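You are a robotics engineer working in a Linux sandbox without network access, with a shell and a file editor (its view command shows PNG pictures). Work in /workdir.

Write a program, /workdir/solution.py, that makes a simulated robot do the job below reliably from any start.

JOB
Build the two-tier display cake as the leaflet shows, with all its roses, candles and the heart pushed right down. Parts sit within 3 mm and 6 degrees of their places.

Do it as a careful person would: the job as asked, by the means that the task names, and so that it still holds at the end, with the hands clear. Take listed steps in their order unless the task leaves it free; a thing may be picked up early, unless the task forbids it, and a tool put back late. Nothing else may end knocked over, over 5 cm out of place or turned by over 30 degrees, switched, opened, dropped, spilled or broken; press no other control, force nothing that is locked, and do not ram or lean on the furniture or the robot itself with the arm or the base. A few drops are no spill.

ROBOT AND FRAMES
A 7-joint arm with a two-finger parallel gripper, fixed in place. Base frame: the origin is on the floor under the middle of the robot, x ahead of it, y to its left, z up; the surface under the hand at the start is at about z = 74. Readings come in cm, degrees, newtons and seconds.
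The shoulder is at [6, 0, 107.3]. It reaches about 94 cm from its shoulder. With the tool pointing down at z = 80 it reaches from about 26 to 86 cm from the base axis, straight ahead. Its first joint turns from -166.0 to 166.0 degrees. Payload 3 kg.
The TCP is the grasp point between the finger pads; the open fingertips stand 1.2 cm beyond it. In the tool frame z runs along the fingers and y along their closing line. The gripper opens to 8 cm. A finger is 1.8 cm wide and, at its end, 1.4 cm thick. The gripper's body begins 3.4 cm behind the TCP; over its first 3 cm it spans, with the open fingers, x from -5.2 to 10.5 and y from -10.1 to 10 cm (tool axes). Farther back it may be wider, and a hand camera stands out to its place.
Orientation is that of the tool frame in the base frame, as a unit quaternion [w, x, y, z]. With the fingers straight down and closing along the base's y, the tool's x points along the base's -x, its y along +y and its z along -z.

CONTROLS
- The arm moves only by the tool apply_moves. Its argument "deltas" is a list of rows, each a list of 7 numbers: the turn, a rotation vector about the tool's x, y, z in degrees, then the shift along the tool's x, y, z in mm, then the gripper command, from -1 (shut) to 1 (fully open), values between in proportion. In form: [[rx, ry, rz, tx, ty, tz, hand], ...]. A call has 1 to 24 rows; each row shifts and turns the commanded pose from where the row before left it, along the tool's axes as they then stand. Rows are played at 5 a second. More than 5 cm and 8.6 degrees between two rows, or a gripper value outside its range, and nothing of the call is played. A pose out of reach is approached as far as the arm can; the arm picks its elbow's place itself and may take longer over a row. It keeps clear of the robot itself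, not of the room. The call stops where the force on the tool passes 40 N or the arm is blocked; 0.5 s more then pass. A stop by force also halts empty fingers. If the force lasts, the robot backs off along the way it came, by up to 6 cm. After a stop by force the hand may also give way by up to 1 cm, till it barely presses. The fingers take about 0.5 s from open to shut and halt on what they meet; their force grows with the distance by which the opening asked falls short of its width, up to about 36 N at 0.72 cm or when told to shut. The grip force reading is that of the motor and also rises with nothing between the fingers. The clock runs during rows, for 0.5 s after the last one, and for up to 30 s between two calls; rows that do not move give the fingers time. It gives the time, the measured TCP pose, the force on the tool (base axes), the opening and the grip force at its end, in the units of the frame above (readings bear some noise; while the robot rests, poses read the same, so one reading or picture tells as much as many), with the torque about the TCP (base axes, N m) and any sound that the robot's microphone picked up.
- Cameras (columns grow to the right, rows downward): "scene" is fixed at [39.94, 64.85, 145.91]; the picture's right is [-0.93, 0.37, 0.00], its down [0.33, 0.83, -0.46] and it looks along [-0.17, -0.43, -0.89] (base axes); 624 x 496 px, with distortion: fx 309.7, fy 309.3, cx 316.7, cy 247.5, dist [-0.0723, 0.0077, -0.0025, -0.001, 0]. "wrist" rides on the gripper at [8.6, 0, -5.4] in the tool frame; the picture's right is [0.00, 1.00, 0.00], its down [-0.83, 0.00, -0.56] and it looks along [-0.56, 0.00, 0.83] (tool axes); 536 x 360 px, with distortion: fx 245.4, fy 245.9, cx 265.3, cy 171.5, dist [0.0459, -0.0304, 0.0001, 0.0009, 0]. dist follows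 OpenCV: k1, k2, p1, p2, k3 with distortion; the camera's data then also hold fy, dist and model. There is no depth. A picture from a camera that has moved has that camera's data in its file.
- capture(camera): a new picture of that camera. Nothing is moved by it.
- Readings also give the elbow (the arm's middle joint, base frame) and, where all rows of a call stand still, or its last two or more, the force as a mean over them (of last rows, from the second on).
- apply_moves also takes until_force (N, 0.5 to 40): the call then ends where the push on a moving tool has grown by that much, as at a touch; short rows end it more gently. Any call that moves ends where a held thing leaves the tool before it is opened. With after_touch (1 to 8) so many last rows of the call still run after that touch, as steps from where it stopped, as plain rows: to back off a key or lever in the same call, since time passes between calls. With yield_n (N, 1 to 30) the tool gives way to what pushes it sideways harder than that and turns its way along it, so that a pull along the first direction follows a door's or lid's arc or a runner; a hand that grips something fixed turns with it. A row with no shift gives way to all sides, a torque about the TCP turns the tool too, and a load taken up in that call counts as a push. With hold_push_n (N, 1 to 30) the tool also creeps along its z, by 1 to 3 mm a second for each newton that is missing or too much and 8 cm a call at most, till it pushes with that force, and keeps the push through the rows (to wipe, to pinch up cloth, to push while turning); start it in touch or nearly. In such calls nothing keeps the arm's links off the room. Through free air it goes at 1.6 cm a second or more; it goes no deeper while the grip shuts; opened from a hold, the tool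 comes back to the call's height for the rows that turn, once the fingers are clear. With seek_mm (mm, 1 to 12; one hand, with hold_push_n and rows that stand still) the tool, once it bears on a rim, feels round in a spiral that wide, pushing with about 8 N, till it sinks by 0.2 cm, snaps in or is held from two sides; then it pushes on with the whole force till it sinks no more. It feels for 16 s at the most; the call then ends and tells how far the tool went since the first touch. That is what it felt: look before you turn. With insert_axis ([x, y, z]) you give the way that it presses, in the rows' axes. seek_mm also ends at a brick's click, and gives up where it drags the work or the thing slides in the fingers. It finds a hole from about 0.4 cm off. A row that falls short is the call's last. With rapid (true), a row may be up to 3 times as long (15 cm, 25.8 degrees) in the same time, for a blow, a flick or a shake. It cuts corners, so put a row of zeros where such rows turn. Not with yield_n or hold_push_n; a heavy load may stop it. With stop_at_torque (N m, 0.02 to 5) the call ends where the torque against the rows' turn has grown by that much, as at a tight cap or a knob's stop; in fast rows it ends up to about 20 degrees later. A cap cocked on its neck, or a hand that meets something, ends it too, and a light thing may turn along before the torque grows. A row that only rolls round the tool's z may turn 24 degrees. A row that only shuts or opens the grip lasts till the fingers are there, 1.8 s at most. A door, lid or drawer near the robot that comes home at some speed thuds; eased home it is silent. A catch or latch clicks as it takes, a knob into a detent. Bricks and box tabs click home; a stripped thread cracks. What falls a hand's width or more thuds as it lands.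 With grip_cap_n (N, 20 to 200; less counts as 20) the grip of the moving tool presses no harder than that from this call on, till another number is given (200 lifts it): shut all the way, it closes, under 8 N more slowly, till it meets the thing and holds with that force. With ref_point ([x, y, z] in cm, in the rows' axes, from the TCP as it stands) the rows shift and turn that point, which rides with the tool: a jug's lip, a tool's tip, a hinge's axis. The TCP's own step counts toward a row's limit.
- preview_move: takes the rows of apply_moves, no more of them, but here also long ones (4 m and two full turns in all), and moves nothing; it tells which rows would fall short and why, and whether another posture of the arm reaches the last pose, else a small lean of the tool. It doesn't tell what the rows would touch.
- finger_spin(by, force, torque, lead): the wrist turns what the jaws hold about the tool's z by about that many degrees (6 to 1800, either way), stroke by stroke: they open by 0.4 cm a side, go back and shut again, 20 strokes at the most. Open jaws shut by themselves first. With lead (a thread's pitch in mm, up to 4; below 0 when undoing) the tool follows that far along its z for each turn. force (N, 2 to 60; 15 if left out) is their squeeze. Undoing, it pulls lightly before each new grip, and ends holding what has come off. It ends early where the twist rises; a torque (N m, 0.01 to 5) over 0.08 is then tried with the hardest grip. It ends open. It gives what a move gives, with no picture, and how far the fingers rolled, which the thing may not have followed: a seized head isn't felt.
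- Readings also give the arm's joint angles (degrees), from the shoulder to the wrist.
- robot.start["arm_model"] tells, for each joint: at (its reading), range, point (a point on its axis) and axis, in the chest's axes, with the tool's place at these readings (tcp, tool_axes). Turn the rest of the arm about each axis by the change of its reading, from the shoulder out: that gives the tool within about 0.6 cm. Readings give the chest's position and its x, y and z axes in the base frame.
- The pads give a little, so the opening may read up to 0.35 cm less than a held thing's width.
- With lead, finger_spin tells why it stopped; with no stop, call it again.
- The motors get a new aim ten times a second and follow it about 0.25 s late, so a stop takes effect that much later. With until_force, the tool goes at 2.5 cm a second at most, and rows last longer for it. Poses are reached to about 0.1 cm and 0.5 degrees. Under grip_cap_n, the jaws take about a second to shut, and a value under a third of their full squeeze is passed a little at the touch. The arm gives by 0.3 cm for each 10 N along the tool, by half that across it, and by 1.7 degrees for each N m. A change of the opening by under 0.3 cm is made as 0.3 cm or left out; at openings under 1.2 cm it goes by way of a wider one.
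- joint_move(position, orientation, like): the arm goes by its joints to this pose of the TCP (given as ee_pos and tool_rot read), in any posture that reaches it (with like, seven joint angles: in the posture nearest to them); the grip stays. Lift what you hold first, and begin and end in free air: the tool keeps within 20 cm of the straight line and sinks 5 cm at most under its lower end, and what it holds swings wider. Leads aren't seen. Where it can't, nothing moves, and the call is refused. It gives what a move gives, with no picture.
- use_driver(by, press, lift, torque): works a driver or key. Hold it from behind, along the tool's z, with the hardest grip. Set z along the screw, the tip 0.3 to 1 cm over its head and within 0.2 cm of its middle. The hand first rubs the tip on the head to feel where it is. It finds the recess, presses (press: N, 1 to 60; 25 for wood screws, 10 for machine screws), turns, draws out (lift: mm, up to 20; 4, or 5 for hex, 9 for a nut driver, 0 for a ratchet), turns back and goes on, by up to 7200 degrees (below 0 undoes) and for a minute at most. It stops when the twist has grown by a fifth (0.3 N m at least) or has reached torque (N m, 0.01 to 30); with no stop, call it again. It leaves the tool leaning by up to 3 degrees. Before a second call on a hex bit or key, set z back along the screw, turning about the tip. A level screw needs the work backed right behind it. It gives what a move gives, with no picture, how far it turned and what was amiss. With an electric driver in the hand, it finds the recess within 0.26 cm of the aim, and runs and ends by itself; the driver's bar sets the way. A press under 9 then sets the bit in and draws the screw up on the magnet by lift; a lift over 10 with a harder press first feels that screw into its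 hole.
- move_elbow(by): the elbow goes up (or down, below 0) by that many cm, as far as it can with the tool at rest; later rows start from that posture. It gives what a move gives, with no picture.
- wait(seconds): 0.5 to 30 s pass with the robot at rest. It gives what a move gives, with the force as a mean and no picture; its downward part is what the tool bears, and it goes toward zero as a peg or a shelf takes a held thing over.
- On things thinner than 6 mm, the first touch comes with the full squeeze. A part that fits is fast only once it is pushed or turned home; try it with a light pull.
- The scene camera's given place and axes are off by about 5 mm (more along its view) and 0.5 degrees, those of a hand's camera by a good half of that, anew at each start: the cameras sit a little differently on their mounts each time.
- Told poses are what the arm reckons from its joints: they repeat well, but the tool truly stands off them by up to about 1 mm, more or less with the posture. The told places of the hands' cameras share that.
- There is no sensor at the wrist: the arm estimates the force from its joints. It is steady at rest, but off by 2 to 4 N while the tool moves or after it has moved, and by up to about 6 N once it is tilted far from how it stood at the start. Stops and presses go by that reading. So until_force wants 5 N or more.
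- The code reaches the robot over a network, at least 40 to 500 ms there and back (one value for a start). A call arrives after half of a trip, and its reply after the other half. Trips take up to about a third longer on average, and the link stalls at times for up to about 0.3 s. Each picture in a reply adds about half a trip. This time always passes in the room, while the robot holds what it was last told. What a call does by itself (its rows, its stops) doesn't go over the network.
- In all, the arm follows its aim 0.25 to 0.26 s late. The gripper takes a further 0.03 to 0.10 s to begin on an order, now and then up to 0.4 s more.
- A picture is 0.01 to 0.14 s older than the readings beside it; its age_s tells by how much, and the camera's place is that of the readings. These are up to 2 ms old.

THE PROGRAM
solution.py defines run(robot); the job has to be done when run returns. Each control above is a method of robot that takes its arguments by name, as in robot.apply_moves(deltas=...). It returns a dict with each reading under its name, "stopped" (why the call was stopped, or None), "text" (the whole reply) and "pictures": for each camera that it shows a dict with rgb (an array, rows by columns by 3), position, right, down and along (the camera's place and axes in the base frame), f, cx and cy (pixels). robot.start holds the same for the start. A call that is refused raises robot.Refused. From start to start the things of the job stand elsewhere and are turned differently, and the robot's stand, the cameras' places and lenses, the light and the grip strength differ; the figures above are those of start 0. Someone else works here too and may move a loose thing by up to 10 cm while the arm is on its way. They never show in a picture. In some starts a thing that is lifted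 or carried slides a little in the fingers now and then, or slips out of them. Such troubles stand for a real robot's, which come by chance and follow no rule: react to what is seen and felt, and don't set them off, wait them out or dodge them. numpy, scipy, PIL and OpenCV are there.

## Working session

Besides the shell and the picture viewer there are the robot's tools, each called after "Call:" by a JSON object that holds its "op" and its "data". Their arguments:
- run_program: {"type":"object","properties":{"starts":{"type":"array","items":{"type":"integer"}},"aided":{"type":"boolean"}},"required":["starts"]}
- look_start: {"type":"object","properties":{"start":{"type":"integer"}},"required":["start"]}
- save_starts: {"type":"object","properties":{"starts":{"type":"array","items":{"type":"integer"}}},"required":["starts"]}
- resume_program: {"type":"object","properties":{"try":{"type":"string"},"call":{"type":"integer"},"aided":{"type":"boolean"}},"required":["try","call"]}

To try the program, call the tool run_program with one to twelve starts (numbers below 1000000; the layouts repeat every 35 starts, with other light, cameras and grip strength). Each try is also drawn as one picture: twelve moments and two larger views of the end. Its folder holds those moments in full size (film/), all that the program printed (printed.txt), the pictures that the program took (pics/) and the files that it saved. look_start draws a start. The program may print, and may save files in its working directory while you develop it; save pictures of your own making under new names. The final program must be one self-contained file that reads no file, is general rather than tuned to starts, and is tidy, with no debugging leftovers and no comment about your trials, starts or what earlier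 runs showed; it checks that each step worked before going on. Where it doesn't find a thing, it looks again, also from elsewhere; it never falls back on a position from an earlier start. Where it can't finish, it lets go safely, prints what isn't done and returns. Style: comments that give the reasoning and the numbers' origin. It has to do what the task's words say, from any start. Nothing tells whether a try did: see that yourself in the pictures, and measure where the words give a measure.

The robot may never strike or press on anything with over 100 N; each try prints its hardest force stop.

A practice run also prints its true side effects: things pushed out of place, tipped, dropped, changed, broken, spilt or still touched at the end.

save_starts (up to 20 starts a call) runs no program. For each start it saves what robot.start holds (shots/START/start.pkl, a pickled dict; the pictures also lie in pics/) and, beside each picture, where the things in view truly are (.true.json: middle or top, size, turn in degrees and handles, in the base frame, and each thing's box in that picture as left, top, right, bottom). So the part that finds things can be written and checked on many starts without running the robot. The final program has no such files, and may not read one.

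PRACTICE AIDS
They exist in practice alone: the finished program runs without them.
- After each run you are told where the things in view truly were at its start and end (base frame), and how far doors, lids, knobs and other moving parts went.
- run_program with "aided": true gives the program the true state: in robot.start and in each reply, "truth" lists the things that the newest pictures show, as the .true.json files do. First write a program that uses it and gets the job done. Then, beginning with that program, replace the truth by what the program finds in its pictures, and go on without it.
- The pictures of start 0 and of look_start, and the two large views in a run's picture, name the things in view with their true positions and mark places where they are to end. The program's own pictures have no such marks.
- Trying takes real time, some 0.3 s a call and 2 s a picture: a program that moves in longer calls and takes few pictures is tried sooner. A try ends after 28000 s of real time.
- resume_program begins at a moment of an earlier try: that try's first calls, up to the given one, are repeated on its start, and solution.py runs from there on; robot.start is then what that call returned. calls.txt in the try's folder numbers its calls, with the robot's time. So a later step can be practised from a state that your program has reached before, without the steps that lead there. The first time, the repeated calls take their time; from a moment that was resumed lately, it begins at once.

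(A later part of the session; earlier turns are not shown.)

View /workdir/tmp/a.png

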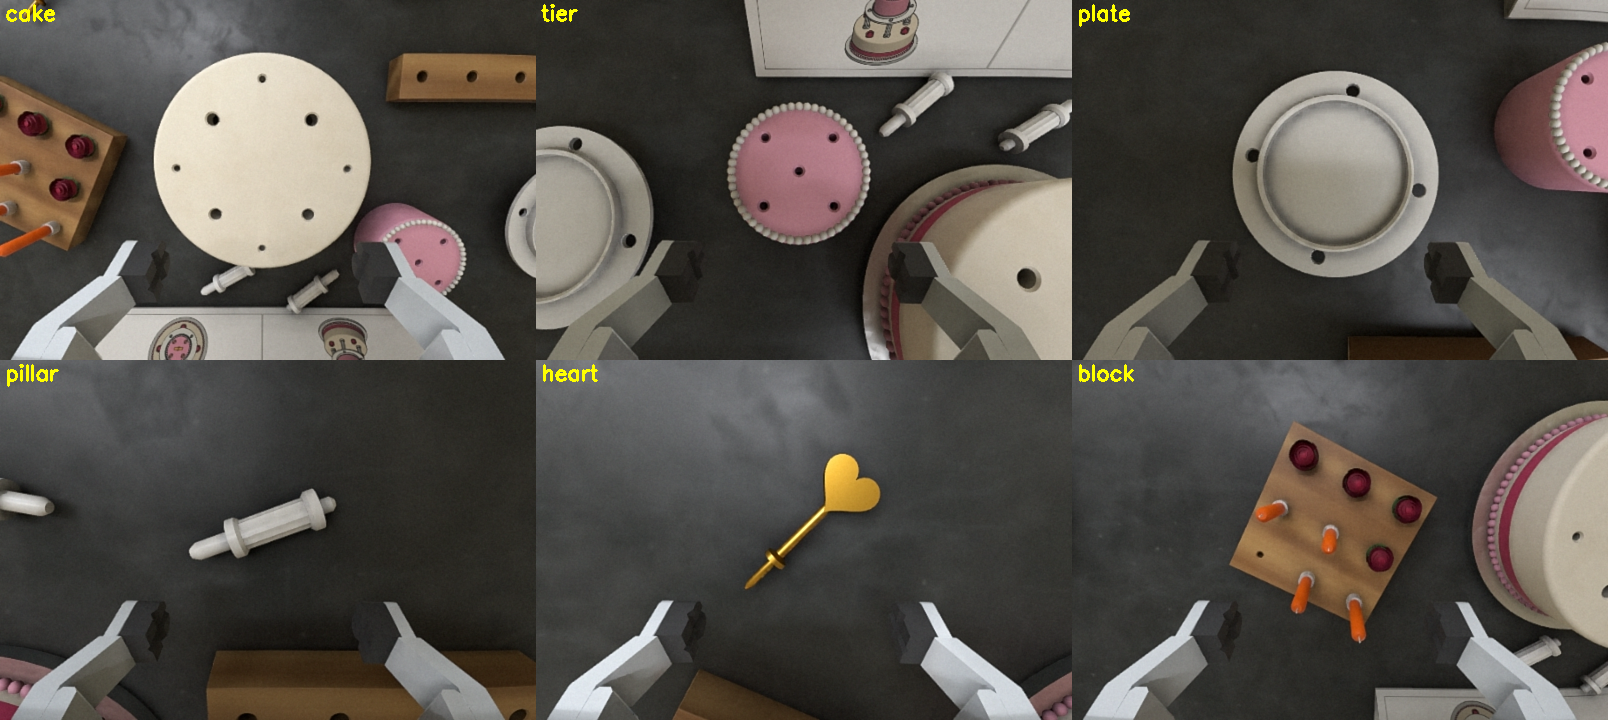

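View /workdir/tmp/m_scene_0.png

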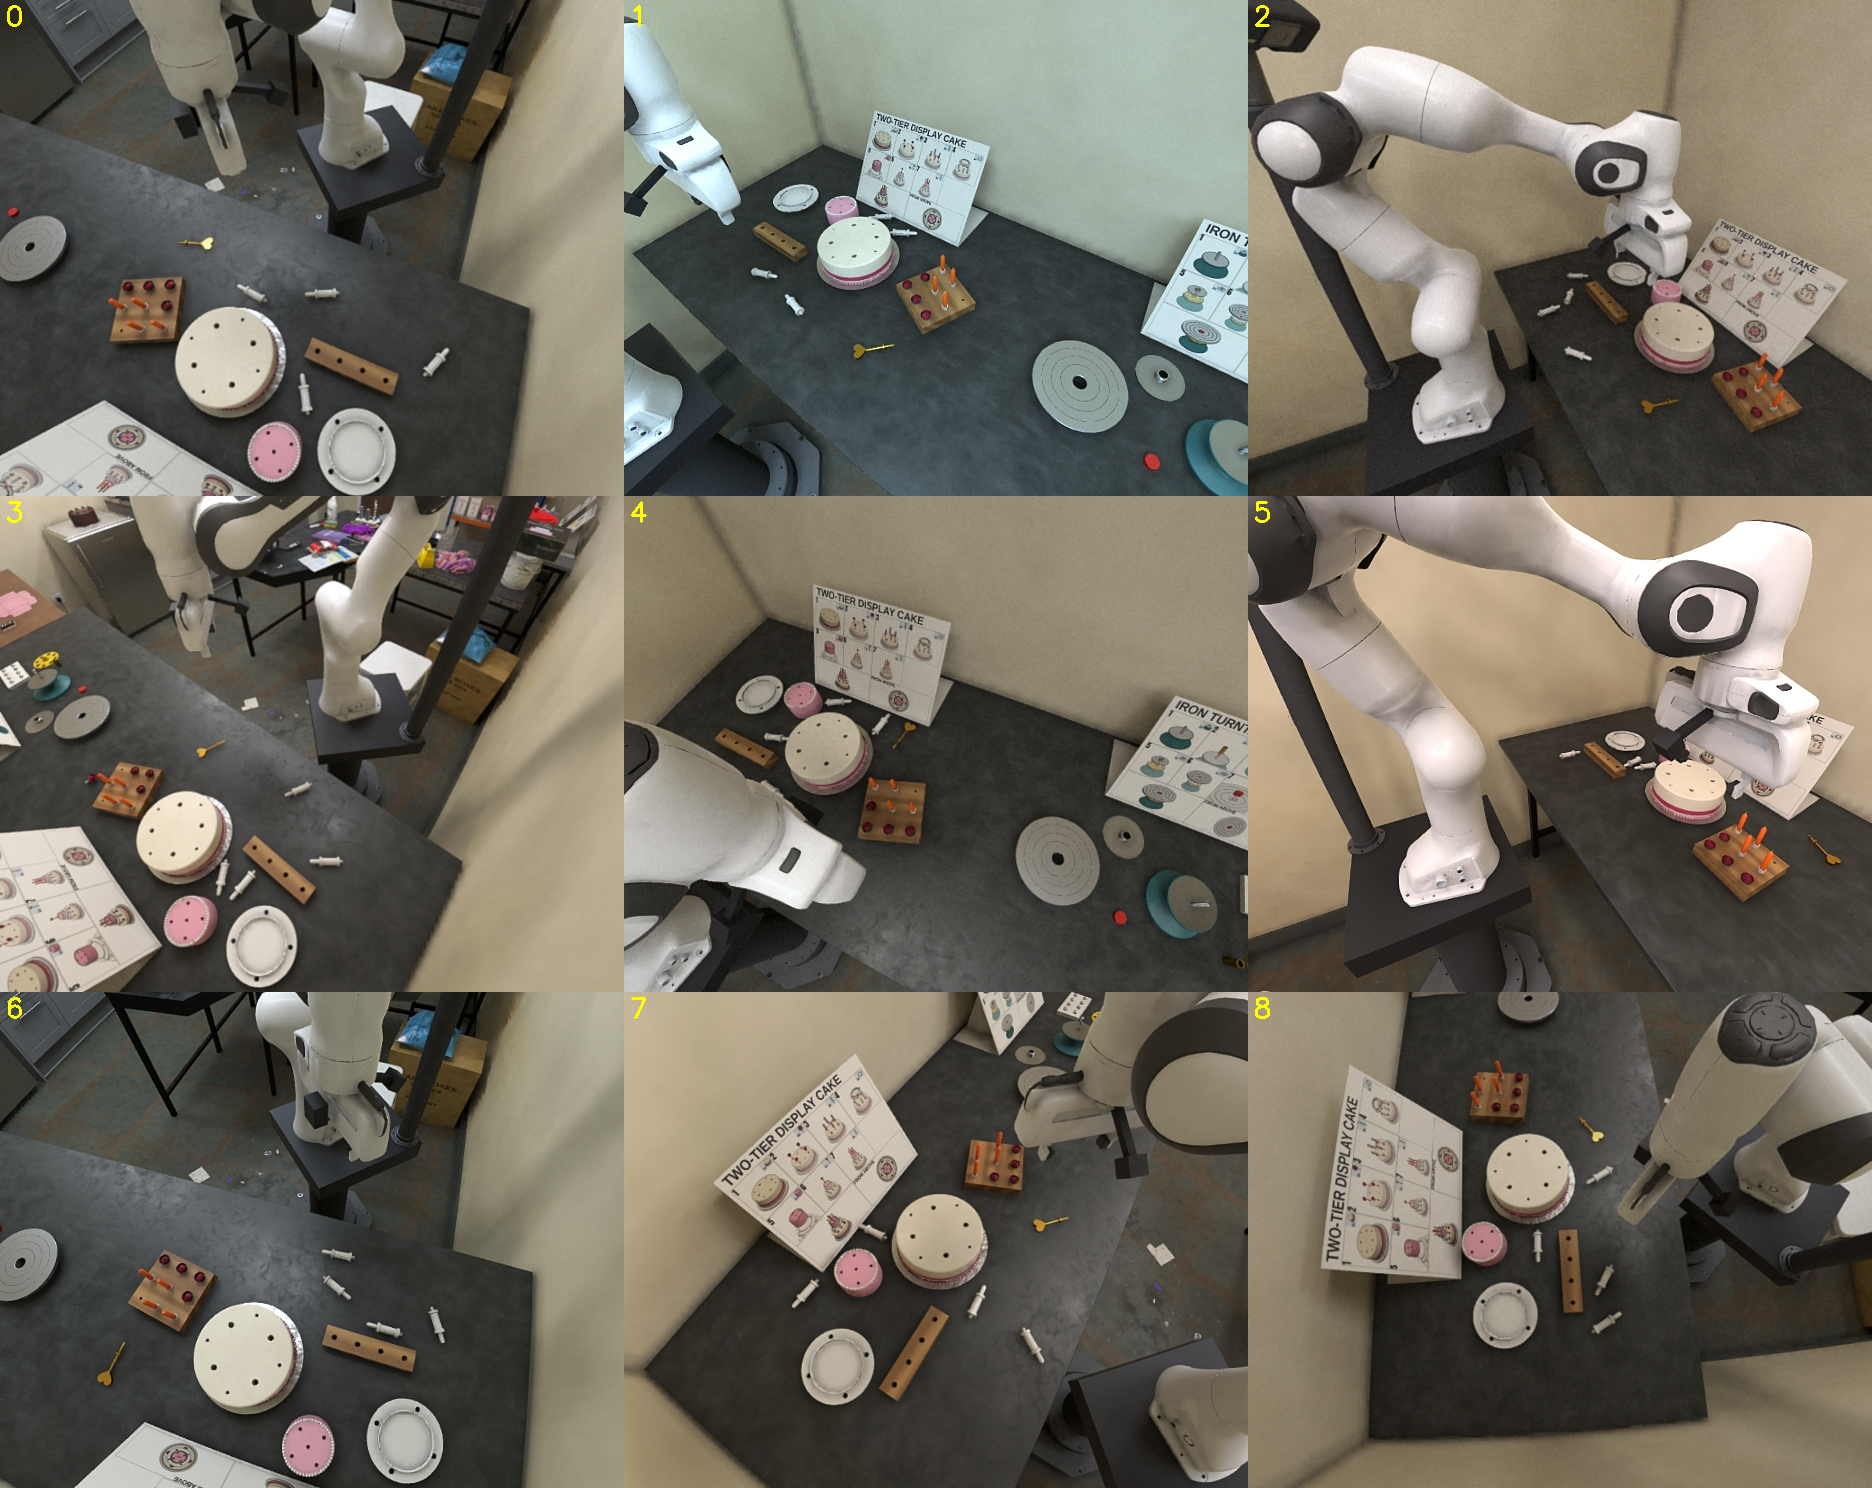

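View /workdir/tmp/m_scene_18.png

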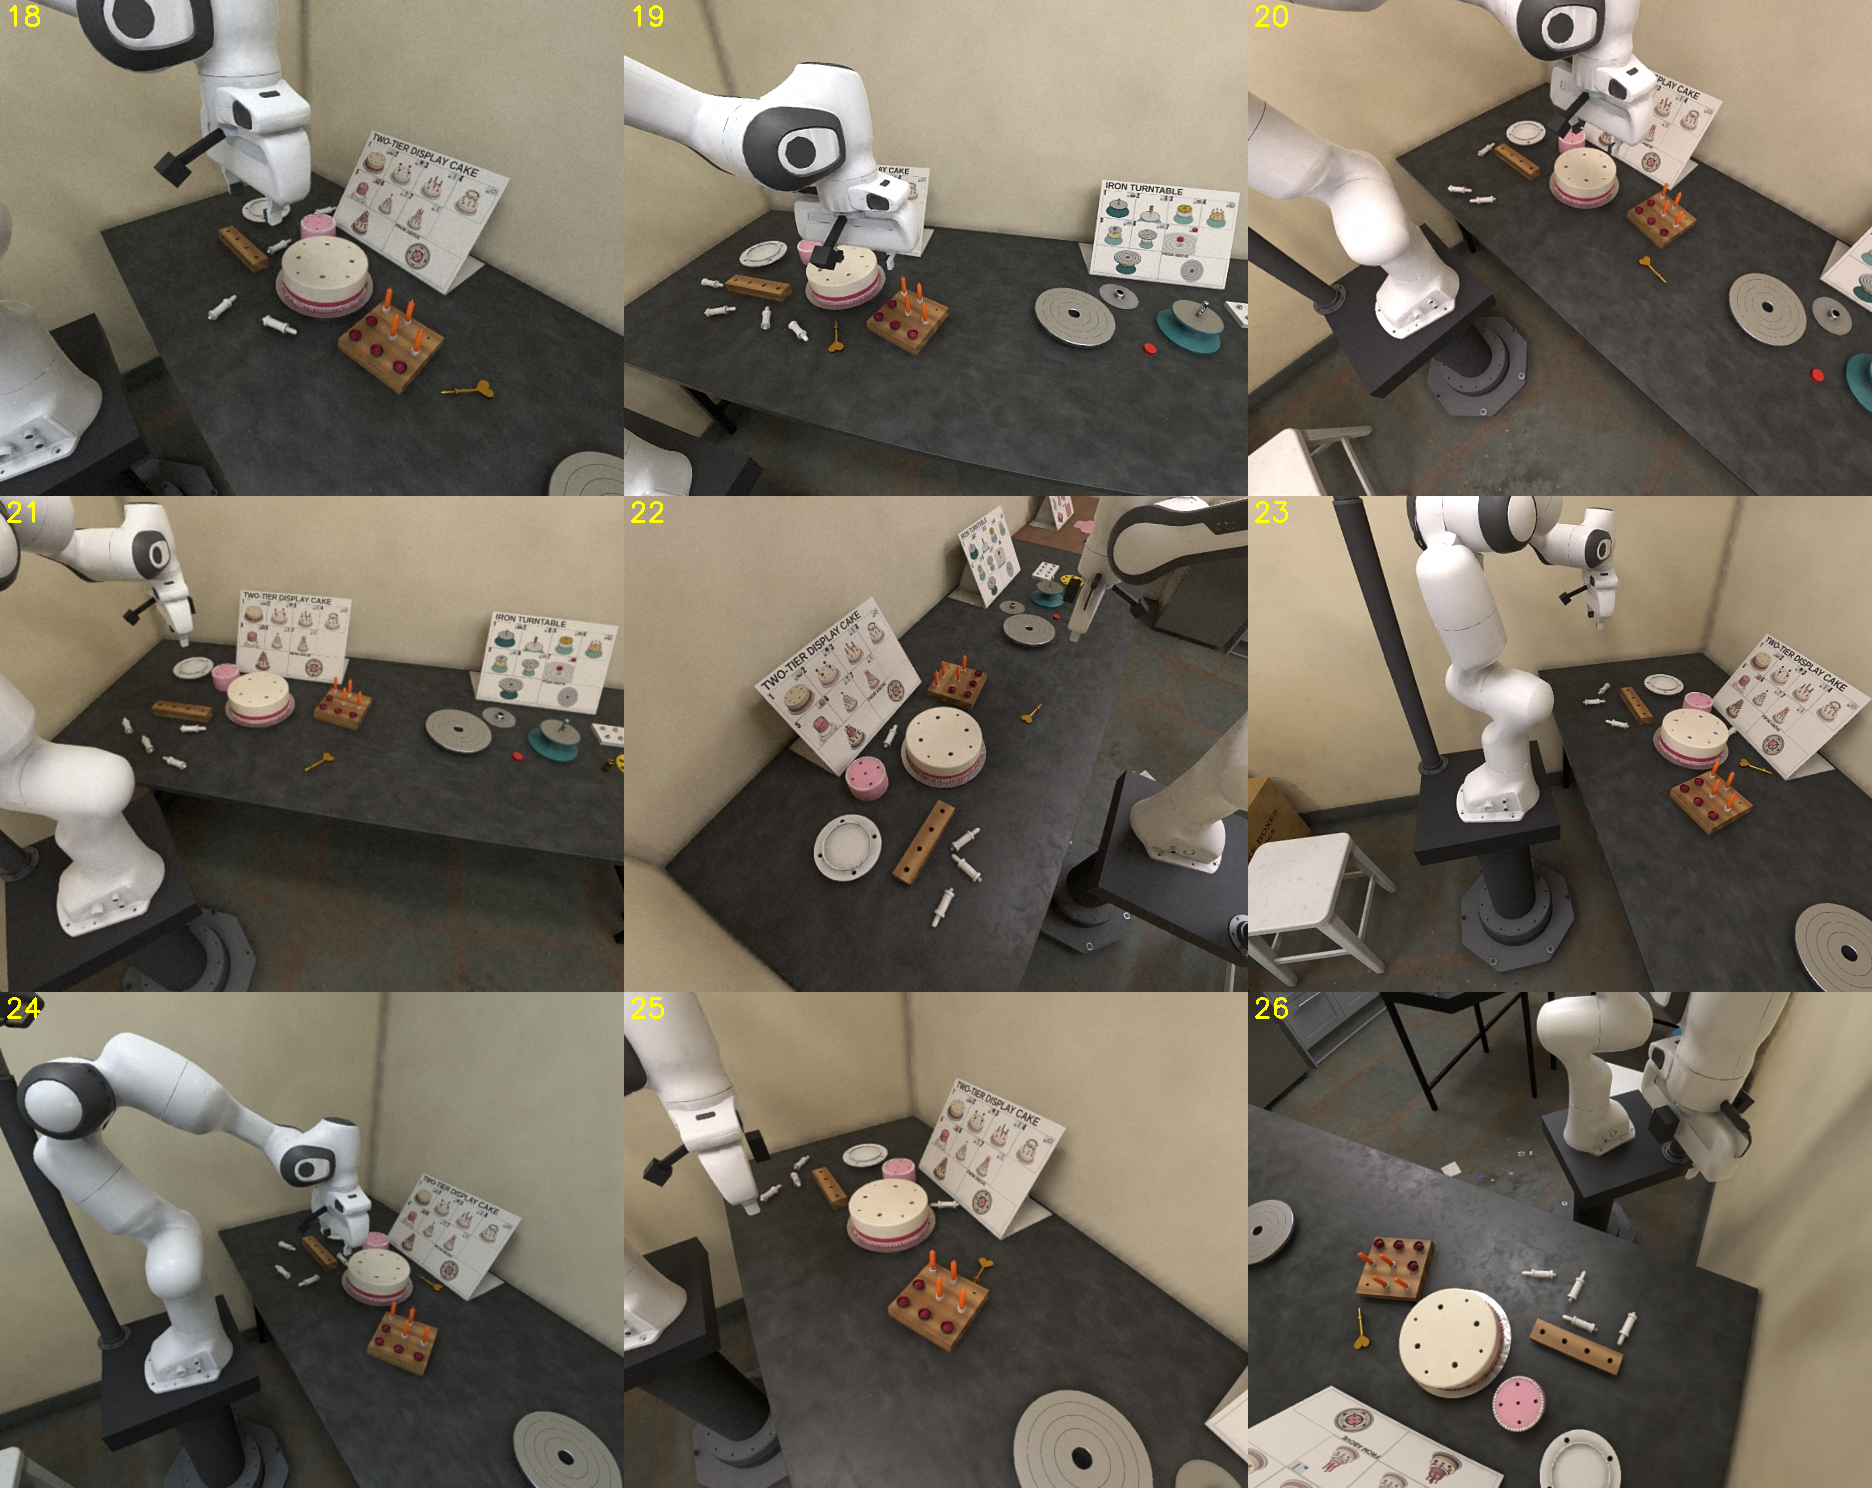

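```bash
cd /workdir; cat > dev/lay.py <<'E'
import json,numpy as np
def truth(n):
    T={}
    for cam in('scene','wrist'):
        d=json.load(open(f'/workdir/shots/{n}/pics/000_{cam}.true.json'))
        for t in (d if isinstance(d,list) else d['things']): T[(t['name'],tuple(t['centre']))]=t
    return list(T.values())
if __name__=='__main__':
    d=json.load(open('/workdir/shots/0/pics/000_scene.true.json')); print({k:(v if k!='things' else '') for k,v in d.items()})
    for n in range(35):
        T=truth(n); c=[t for t in T if t['name']=='display cake'][0]; a=np.radians(c['yaw']); C=np.array(c['centre'][:2])
        M=np.array([[np.cos(a),np.sin(a)],[-np.sin(a),np.cos(a)]])
        f=lambda t:'(%.0f,%.0f|%d)'%(*(M@(np.array(t['centre'][:2])-C)),(t['yaw']-c['yaw']+180)%360-180)
        g=lambda nm:' '.join(f(t) for t in T if t['name']==nm)
        print(n,'yaw',c['yaw'],'sh(%.0f,%.0f)'%tuple(M@(np.array([6,0])-C)),'tier',g('top tier'),'pl',g('separator plate'),'H',g('heart topper'),'P',g('cake pillar'))
E
python3 dev/lay.py
```

```text
{'time_s': 0.0, 'things': ''}
0 yaw -45.0 sh(1,-69) tier (-17,12|0) pl (-31,5|14) H (24,-22|-69) P (-12,-22|-64) (-18,0|33) (3,-15|-95) (-42,-17|155)
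1 yaw -90.0 sh(-8,-58) tier (-17,11|0) pl (-36,7|33) H (23,-19|-45) P (-2,-22|80) (-18,-20|-70) (-6,17|130) (4,15|-59)
2 yaw -90.0 sh(-8,-58) tier (-17,12|0) pl (-33,6|44) H (14,-17|-16) P (-42,-10|-28) (-29,-28|4) (-9,-28|-52) (-33,-19|49)Traceback (most recent call last):
  File "/workdir/dev/lay.py", line 11, in <module>
    T=truth(n); c=[t for t in T if t['name']=='display cake'][0]; a=np.radians(c['yaw']); C=np.array(c['centre'][:2])
                  ~~~~~~~~~~~~~~~~~~~~~~~~~~~~~~~~~~~~~~~~~~~^^^
IndexError: list index out of range
```

```bash
cd /workdir; ls shots/3/pics shots/3; python3 - <<'E'
import json
for cam in('scene','wrist'):
    d=json.load(open(f'/workdir/shots/3/pics/000_{cam}.true.json'))
    print([t['name'] for t in d['things']])
E
```

```text
shots/3:
pics
start.pkl

shots/3/pics:
000_scene.json
000_scene.png
000_scene.true.json
000_wrist.json
000_wrist.png
000_wrist.true.json
['cake pillar', 'sugar rose', 'cake pillar', 'sugar rose', 'cake pillar', 'sugar rose', 'cake pillar', 'sugar rose', 'separator plate', 'top tier', 'heart topper', 'cake candle', 'cake candle', 'cake candle', 'cake candle']
['cake pillar', 'sugar rose', 'cake pillar', 'sugar rose', 'cake pillar', 'sugar rose', 'cake pillar', 'sugar rose', 'separator plate', 'top tier', 'heart topper', 'cake candle', 'cake candle', 'cake candle', 'cake candle']
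```

```bash
cd /workdir; python3 - <<'E'
import sys; sys.path.insert(0,'dev')
from lay import *
for n in range(35):
    T=truth(n); c=[t for t in T if t['name']=='display cake']
    if not c: print(n,'no cake',[ (t['name'],t['centre'],t['yaw']) for t in T if t['name']=='top tier']); continue
    c=c[0]; a=np.radians(c['yaw']); C=np.array(c['centre'][:2])
    M=np.array([[np.cos(a),np.sin(a)],[-np.sin(a),np.cos(a)]])
    f=lambda t:'(%.0f,%.0f|%d)'%(*(M@(np.array(t['centre'][:2])-C)),(t['yaw']-c['yaw']+180)%360-180)
    g=lambda nm:' '.join(f(t) for t in T if t['name']==nm)
    print(n,c['yaw'],'sh(%.0f,%.0f)'%tuple(M@(np.array([6,0])-C)),'T',g('top tier'),'pl',g('separator plate'),'H',g('heart topper'),'P',g('cake pillar'))
E
```

```text
0 -45.0 sh(1,-69) T (-17,12|0) pl (-31,5|14) H (24,-22|-69) P (-12,-22|-64) (-18,0|33) (3,-15|-95) (-42,-17|155)
1 -90.0 sh(-8,-58) T (-17,11|0) pl (-36,7|33) H (23,-19|-45) P (-2,-22|80) (-18,-20|-70) (-6,17|130) (4,15|-59)
2 -90.0 sh(-8,-58) T (-17,12|0) pl (-33,6|44) H (14,-17|-16) P (-42,-10|-28) (-29,-28|4) (-9,-28|-52) (-33,-19|49)
3 no cake [('top tier', [50.6, 63.0, 76.7], -45.0)]
4 no cake [('top tier', [70.3, 10.1, 76.7], -90.0)]
5 no cake [('top tier', [81.2, 9.0, 76.7], -89.0)]
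6 no cake [('top tier', [46.9, 74.6, 76.7], -45.0)]
7 -45.0 sh(-4,-64) T (-17,12|0) pl (-35,3|7) H (20,-22|-134) P (-27,20|85) (-10,-30|147) (-8,-15|-85) (-6,16|4)
8 no cake [('top tier', [47.0, 66.5, 76.7], -45.0)]
9 no cake [('top tier', [69.7, 14.4, 76.7], -91.0)]
10 no cake [('top tier', [75.3, 3.8, 76.7], -90.0)]
11 no cake [('top tier', [72.5, 24.8, 76.7], -101.0)]
12 no cake [('top tier', [50.6, 63.0, 76.7], -45.0)]
13 no cake [('top tier', [75.3, 3.8, 76.7], -90.0)]
14 no cake [('top tier', [47.0, 66.5, 76.7], -45.0)]
15 no cake [('top tier', [39.3, 75.7, 76.7], -33.0)]
16 no cake [('top tier', [38.1, 72.9, 76.7], -46.0)]
17 no cake [('top tier', [46.5, 67.2, 76.7], -44.0)]
18 -90.0 sh(-3,-58) T (-17,12|0) pl (-36,6|4) H (38,1|145) P (-19,-0|5) (5,-16|-66) (-8,-23|19) (-26,23|-11)
19 no cake [('top tier', [74.6, 9.6, 76.7], -91.0)]
20 -90.0 sh(-3,-58) T (-17,12|0) pl (-33,3|12) H (37,-12|-102) P (-38,-12|9) (-28,-32|-54) (-25,21|-66) (-18,-29|140)
21 no cake [('top tier', [54.1, 59.5, 76.7], -45.0)]
22 -90.0 sh(7,-58) T (-18,12|14) pl (-35,5|6) H (26,-17|-103) P (-19,-17|-114) (-25,-20|-13) (-35,-19|92) (-3,16|-77)
23 no cake [('top tier', [75.3, 23.8, 76.7], -90.0)]
24 no cake [('top tier', [75.3, 18.8, 76.7], -90.0)]
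25 -90.0 sh(-3,-58) T (-17,11|4) pl (-34,7|-3) H (27,9|-150) P (-33,-25|35) (-35,-17|-90) (-46,-12|41) (2,16|149)
26 no cake [('top tier', [48.7, 63.4, 76.7], -61.0)]
27 -45.0 sh(-9,-64) T (-17,14|0) pl (-32,5|1) H (40,-8|78) P (-18,-1|-111) (-21,-19|-115) (2,-24|-4) (-2,16|-16)
28 no cake [('top tier', [70.3, 13.8, 76.7], -90.0)]
29 no cake [('top tier', [70.3, 18.8, 76.7], -90.0)]
30 -90.0 sh(-3,-58) T (-18,11|-5) pl (-34,8|-5) H (28,-22|178) P (-24,-23|-115) (-16,-20|16) (-41,-21|-37) (-4,-18|107)
31 no cake [('top tier', [75.3, 13.8, 76.7], -90.0)]
32 -90.0 sh(2,-53) T (-18,10|2) pl (-32,16|3) H (32,-21|37) P (-11,-26|-52) (2,-17|-134) (-35,-1|-180) (-27,-18|78)
33 no cake [('top tier', [70.1, -36.4, 76.7], -135.0)]
34 no cake [('top tier', [53.5, 67.6, 76.7], -43.0)]
```

```bash
mkdir -p /workdir/dev && cd /workdir/dev && cat > p1.py <<'E'
import cv2
import numpy as np
from scipy import ndimage
from scipy.optimize import least_squares
from scipy.spatial.transform import Rotation

UP = np.array([0.0, 0.0, 1.0])
TABLE = 74.0


# --------------------------------------------------------------------------------------
# Vectors and turns
# --------------------------------------------------------------------------------------

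def unit(v):
    v = np.asarray(v, float)
    return v / np.linalg.norm(v)


def level(v):
    """The part of v that lies in the table's plane."""
    return np.array([v[0], v[1], 0.0])


def at_height(p, z):
    return np.array([p[0], p[1], z])


def heading(degrees):
    a = np.radians(degrees)
    return np.array([np.cos(a), np.sin(a), 0.0])


def azimuth(v):
    return float(np.degrees(np.arctan2(v[1], v[0])))


def wrap(degrees, period=360.0):
    return (degrees + period / 2) % period - period / 2


def turn(axis, degrees):
    return cv2.Rodrigues(unit(axis) * np.radians(degrees))[0]


def turn_vector(R):
    return Rotation.from_matrix(R).as_rotvec()


def turn_by(vector):
    return cv2.Rodrigues(np.asarray(vector, float))[0]


def angle_of(R):
    return float(np.degrees(np.arccos(np.clip((np.trace(R) - 1) / 2, -1, 1))))


def angle_between(a, b):
    return float(np.degrees(np.arccos(np.clip(unit(a) @ unit(b), -1, 1))))


def swing(a, b):
    """The smallest turn that takes direction a to direction b."""
    axis = np.cross(unit(a), unit(b))
    if np.linalg.norm(axis) < 1e-9:
        axis = frame(a)[:, 0]
    return turn(axis, angle_between(a, b))


def frame(z, x=None):
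    """Axes (as columns) with the given z, and with x as near to the given one as can be."""
    z = unit(z)
    x = np.eye(3)[np.argmin(np.abs(z))] if x is None else np.asarray(x, float)
    x = unit(x - z * (x @ z))
    return np.column_stack([x, np.cross(z, x), z])


# --------------------------------------------------------------------------------------
# The arm's kinematics (link lengths and joint ranges as robot.start["arm_model"] has them)
# --------------------------------------------------------------------------------------

SHOULDER = np.array([6.0, 0.0, 107.3])
UPPER_ARM = np.array([8.25, 0.0, 31.6])
FOREARM = np.array([-8.25, 0.0, 38.4])
WRIST_TO_TCP = np.array([-8.8, 0.0, 20.7])
# Joint 4 reads 27 degrees with the arm stretched; 36 keeps it off that singular posture.
RANGES = np.array([[-164, 164], [-99, 99], [-164, 164], [36, 174], [-164, 164], [-33, 179],
                   [-209, 119]], float)


def about_z(a):
    R = np.zeros(np.shape(a) + (3, 3))
    R[..., 0, 0] = R[..., 1, 1] = np.cos(a)
    R[..., 1, 0] = np.sin(a)
    R[..., 0, 1] = -np.sin(a)
    R[..., 2, 2] = 1
    return R


def about_y(a):
    R = np.zeros(np.shape(a) + (3, 3))
    R[..., 0, 0] = R[..., 2, 2] = np.cos(a)
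    R[..., 0, 2] = np.sin(a)
    R[..., 2, 0] = -np.sin(a)
    R[..., 1, 1] = 1
    return R


def forward(joints):
    """TCP, tool axes, elbow, wrist and the axis of joint 6 for one posture."""
    q = np.radians(joints)
    upper = about_z(q[0]) @ about_y(q[1]) @ about_z(q[2])
    elbow = SHOULDER + upper @ UPPER_ARM
    fore = upper @ about_y(q[3])
    wrist = elbow + fore @ FOREARM
    last = fore @ about_z(q[4]) @ about_y(q[5])
    return wrist + last @ WRIST_TO_TCP, last @ about_z(q[6]), elbow, wrist, last[:, 1]


def postures(p, R):
    """All postures that reach a tool pose, in closed form for each 3 degrees of joint 7."""
    q7 = np.radians(np.arange(RANGES[6, 0], RANGES[6, 1], 3.0))
    last = R @ about_z(-q7)
    to_shoulder = np.einsum("nji,nj->ni", last, SHOULDER - p + last @ WRIST_TO_TCP)
    a, b = np.linalg.norm(UPPER_ARM), np.linalg.norm(FOREARM)
    cosine = ((to_shoulder ** 2).sum(1) - a * a - b * b) / (2 * a * b)
    stretched = np.arctan2(UPPER_ARM[0], UPPER_ARM[2]) - np.arctan2(FOREARM[0], FOREARM[2])
    q4 = np.arccos(np.clip(cosine, -1, 1)) + stretched
    in_forearm = -(FOREARM + about_y(-q4) @ UPPER_ARM)
    ratio = in_forearm[:, 2] / np.hypot(to_shoulder[:, 0], to_shoulder[:, 2])
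    ok = (np.abs(cosine) < 1) & (np.abs(ratio) < 1)
    if not ok.any():
        return np.empty((0, 7))
    q7, last, to_shoulder, q4, in_forearm, ratio = (
        v[ok] for v in (q7, last, to_shoulder, q4, in_forearm, ratio))
    found = []
    for sign in (1, -1):
        q6 = sign * np.arccos(ratio) - np.arctan2(to_shoulder[:, 0], to_shoulder[:, 2])
        w = np.einsum("nij,nj->ni", about_y(q6), to_shoulder)
        q5 = np.arctan2(0, in_forearm[:, 0]) - np.arctan2(w[:, 1], w[:, 0])
        upper = last @ about_y(-q6) @ about_z(-q5) @ about_y(-q4)
        for side in (1, -1):
            found.append(np.column_stack([
                np.arctan2(side * upper[:, 1, 2], side * upper[:, 0, 2]),
                side * np.arccos(np.clip(upper[:, 2, 2], -1, 1)),
                np.arctan2(side * upper[:, 2, 1], -side * upper[:, 2, 0]), q4, q5, q6, q7]))
    middle = RANGES.mean(1)
    q = wrap(np.degrees(np.vstack(found)) - middle) + middle
    return q[((q > RANGES[:, 0]) & (q < RANGES[:, 1])).all(1)]


def strain(q):
    """How awkward a posture is: near a joint's end, elbow swung out, leaning back."""
    margin = np.minimum(q - RANGES[:, 0], RANGES[:, 1] - q)
    margin[..., 3] += 12
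    return ((np.maximum(0, 25 - margin) ** 2).sum(-1) / 100 + (q[..., 2] / 50) ** 2
            + (q[..., 4] / 110) ** 2 + (np.maximum(0, -25 - q[..., 1]) / 15) ** 2)


def best_posture(p, R, near=None):
    """The easiest posture for a pose (or one that the arm slides into from `near`)."""
    q = postures(p, R)
    if near is not None:
        q = q[np.abs(q - near).max(1) < 45]
    if not len(q):
        return None
    cost = strain(q) if near is None else strain(q) + ((q - near) ** 2).sum(1) / 900
    return q[np.argmin(cost)]


# --------------------------------------------------------------------------------------
# Room for the hand: points on the robot against simple solids
# --------------------------------------------------------------------------------------

def box_skin(xs, ys, zs, step):
    """Points on the faces of a box."""
    axes = [np.linspace(lo, hi, int(np.ceil((hi - lo) / step)) + 1) for lo, hi in (xs, ys, zs)]
    grid = np.stack(np.meshgrid(*axes, indexing="ij"), -1)
    outer = np.ones(grid.shape[:3], bool)
    outer[1:-1, 1:-1, 1:-1] = False
    return grid[outer]


def hand_body():
    """The gripper's body in the tool frame, as measured on its pictures and by touch."""
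    body = box_skin((-1, 1), (-1, 1), (-10.5, -3.4), 0.8)
    body = np.vstack([box_skin((-2.2, 2.2), (-9.2, 9.2), (-10.5, -3.4), 0.8), body[:0]])
    back = -3.4 - body[:, 2]
    body[:, 0] *= 1 + back / 17
    body[:, 1] *= 1 + 0.1 * np.minimum(back / 1.5, 1)
    camera = box_skin((-1.3, 1.3), (-2.1, 2.1), (-2.4, 0.1), 0.8) @ CAMERA_BLOCK.T + CAMERA_PLACE
    bracket = np.linspace([8.5, 0, -7], [3, 0, -10], 8)
    return np.vstack([body, camera, bracket + [0, 1, 0], bracket - [0, 1, 0],
                      box_skin((-5.2, -2.5), (-2.1, 2.1), (-9.2, -4.6), 0.8),
                      box_skin((-3.6, 3.6), (-9, 9), (-17, -10.5), 1.8)])


def finger():
    """One finger, y counted outward from its pad: 1.4 thick at the tip, 2.4 farther back."""
    points = box_skin((-0.9, 0.9), (0, 1.35), (-3.4, 1.2), 0.46)
    back = np.clip((-0.3 - points[:, 2]) / 1.7, 0, 1)
    points[:, 0] *= 1 + 0.17 * back
    points[:, 1] *= 1 + 0.78 * back
    return points


CAMERA_PLACE = np.array([8.6, 0.0, -5.4])
CAMERA_AXES = np.column_stack([[0, 1, 0], [-0.8275, 0, -0.5613], [-0.5613, 0, 0.8275]])
CAMERA_BLOCK = CAMERA_AXES[:, [1, 0, 2]]
HAND_BODY, FINGER = hand_body(), finger()


def hand_points(opening):
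    one = FINGER + [0, opening / 2, 0]
    return np.vstack([one, one * [1, -1, 1], HAND_BODY])


def arm_balls(joints):
    """Centres and radii of balls that cover the wrist, the forearm and the elbow."""
    p, R, elbow, wrist, across = forward(joints)
    centres = [p - R[:, 2] * back for back in (14.5, 19, 24.5)]
    centres += [(centres[1] + wrist) / 2, wrist, wrist + 7 * across, wrist - 7 * across]
    centres += [wrist + (elbow - wrist) * t for t in (0.2, 0.4, 0.6, 0.8, 1.0)]
    return np.array(centres), np.array([4.8, 5, 5.5, 5.5, 6, 5.5, 5.5, 9, 8, 7, 8, 10])


class Can:
    """A cylinder from one end's middle to the other's."""

    def __init__(self, a, b, radius):
        self.centre, self.axis = (a + b) / 2, unit(b - a)
        self.half, self.radius = np.linalg.norm(b - a) / 2, radius

    def distance(self, points):
        d = points - self.centre
        along = d @ self.axis
        out = np.sqrt(np.maximum((d * d).sum(-1) - along ** 2, 0)) - self.radius
        over = np.abs(along) - self.half
        return (np.hypot(np.maximum(out, 0), np.maximum(over, 0))
                + np.minimum(np.maximum(out, over), 0))


class Box:
    def __init__(self, centre, axes, size):
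        self.centre, self.axes, self.half = centre, axes, np.asarray(size, float) / 2

    def distance(self, points):
        d = np.abs((points - self.centre) @ self.axes) - self.half
        return np.linalg.norm(np.maximum(d, 0), axis=-1) + np.minimum(d.max(-1), 0)


def gap(points, solids, enough=3.0):
    """The least distance from the points to the solids, counted up to `enough`."""
    middle = (points.min(0) + points.max(0)) / 2
    spread = np.sqrt(((points - middle) ** 2).sum(1).max())
    least = enough
    for solid in solids:
        if solid.distance(middle) - spread < least:
            least = min(least, solid.distance(points).min())
    return least


def arm_gap(joints, solids):
    centres, radii = arm_balls(joints)
    return min([(centres[:, 2] - radii).min() - TABLE]
               + [(solid.distance(centres) - radii).min() for solid in solids])
E
python3 - <<'E'
exec(open('/workdir/dev/p1.py').read())
import time
print(len(HAND_BODY),len(FINGER))
cam=HAND_BODY[(HAND_BODY[:,0]>6)]; print(cam.min(0),cam.max(0))
q=np.array([37.2,-22.2,0.4,135.3,0.2,67.0,37.6]); p,R,*_=forward(q); print(p)
t=time.time()
for i in range(100): b=best_posture(p,R)
print(b,(time.time()-t)*10,'ms')
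S=[Can(np.array([50,i*3.,74]),np.array([50,i*3.,82]),1) for i in range(25)]
H=hand_points(3)
t=time.time()
for i in range(100): g=gap(H@R.T+[55,20,84],S)
print(g,(time.time()-t)*10,'ms')
E
```

```text
1310 166
[ 6.14285714 -2.1        -8.28571429] [11.02287  2.1     -4.58756]
[ 40.05833037  26.28306857 111.4817141 ]
[ 35.2762776  -22.21571459   2.1306637  135.29847147   0.91015213
  67.00653263  37.        ] 0.28595685958862305 ms
3.0 1.0186982154846191 ms
```

```bash
cd /workdir; python3 - <<'E'
import pickle,cv2,numpy as np
P={n:p for n,p,*_ in pickle.load(open('runs/005_start1/pics.pkl','rb'))}
print(list(P))
def crop(n,u,v,h=16,s=8): return cv2.resize(P[n]['rgb'][v-h:v+h,u-h:u+h,::-1],None,fx=s,fy=s,interpolation=cv2.INTER_CUBIC)
r1=[crop('cake',212,119),crop('cake',308,214),crop('cake',262,78),crop('cake',347,168),crop('tier',493,278),crop('block',497,176)]
r2=[crop('tier',263,171),crop('tier',229,138),crop('tier',298,206),crop('plate',281,91),crop('plate',347,190),crop('plate',246,257)]
cv2.imwrite('tmp/a.png',np.vstack([np.hstack(r1),np.hstack(r2)]))
E
```

```text
['cake', 'tier', 'tier2', 'plate', 'plate2', 'bar', 'pillar', 'heart', 'block', 'block2', 'shut', 's1']
```

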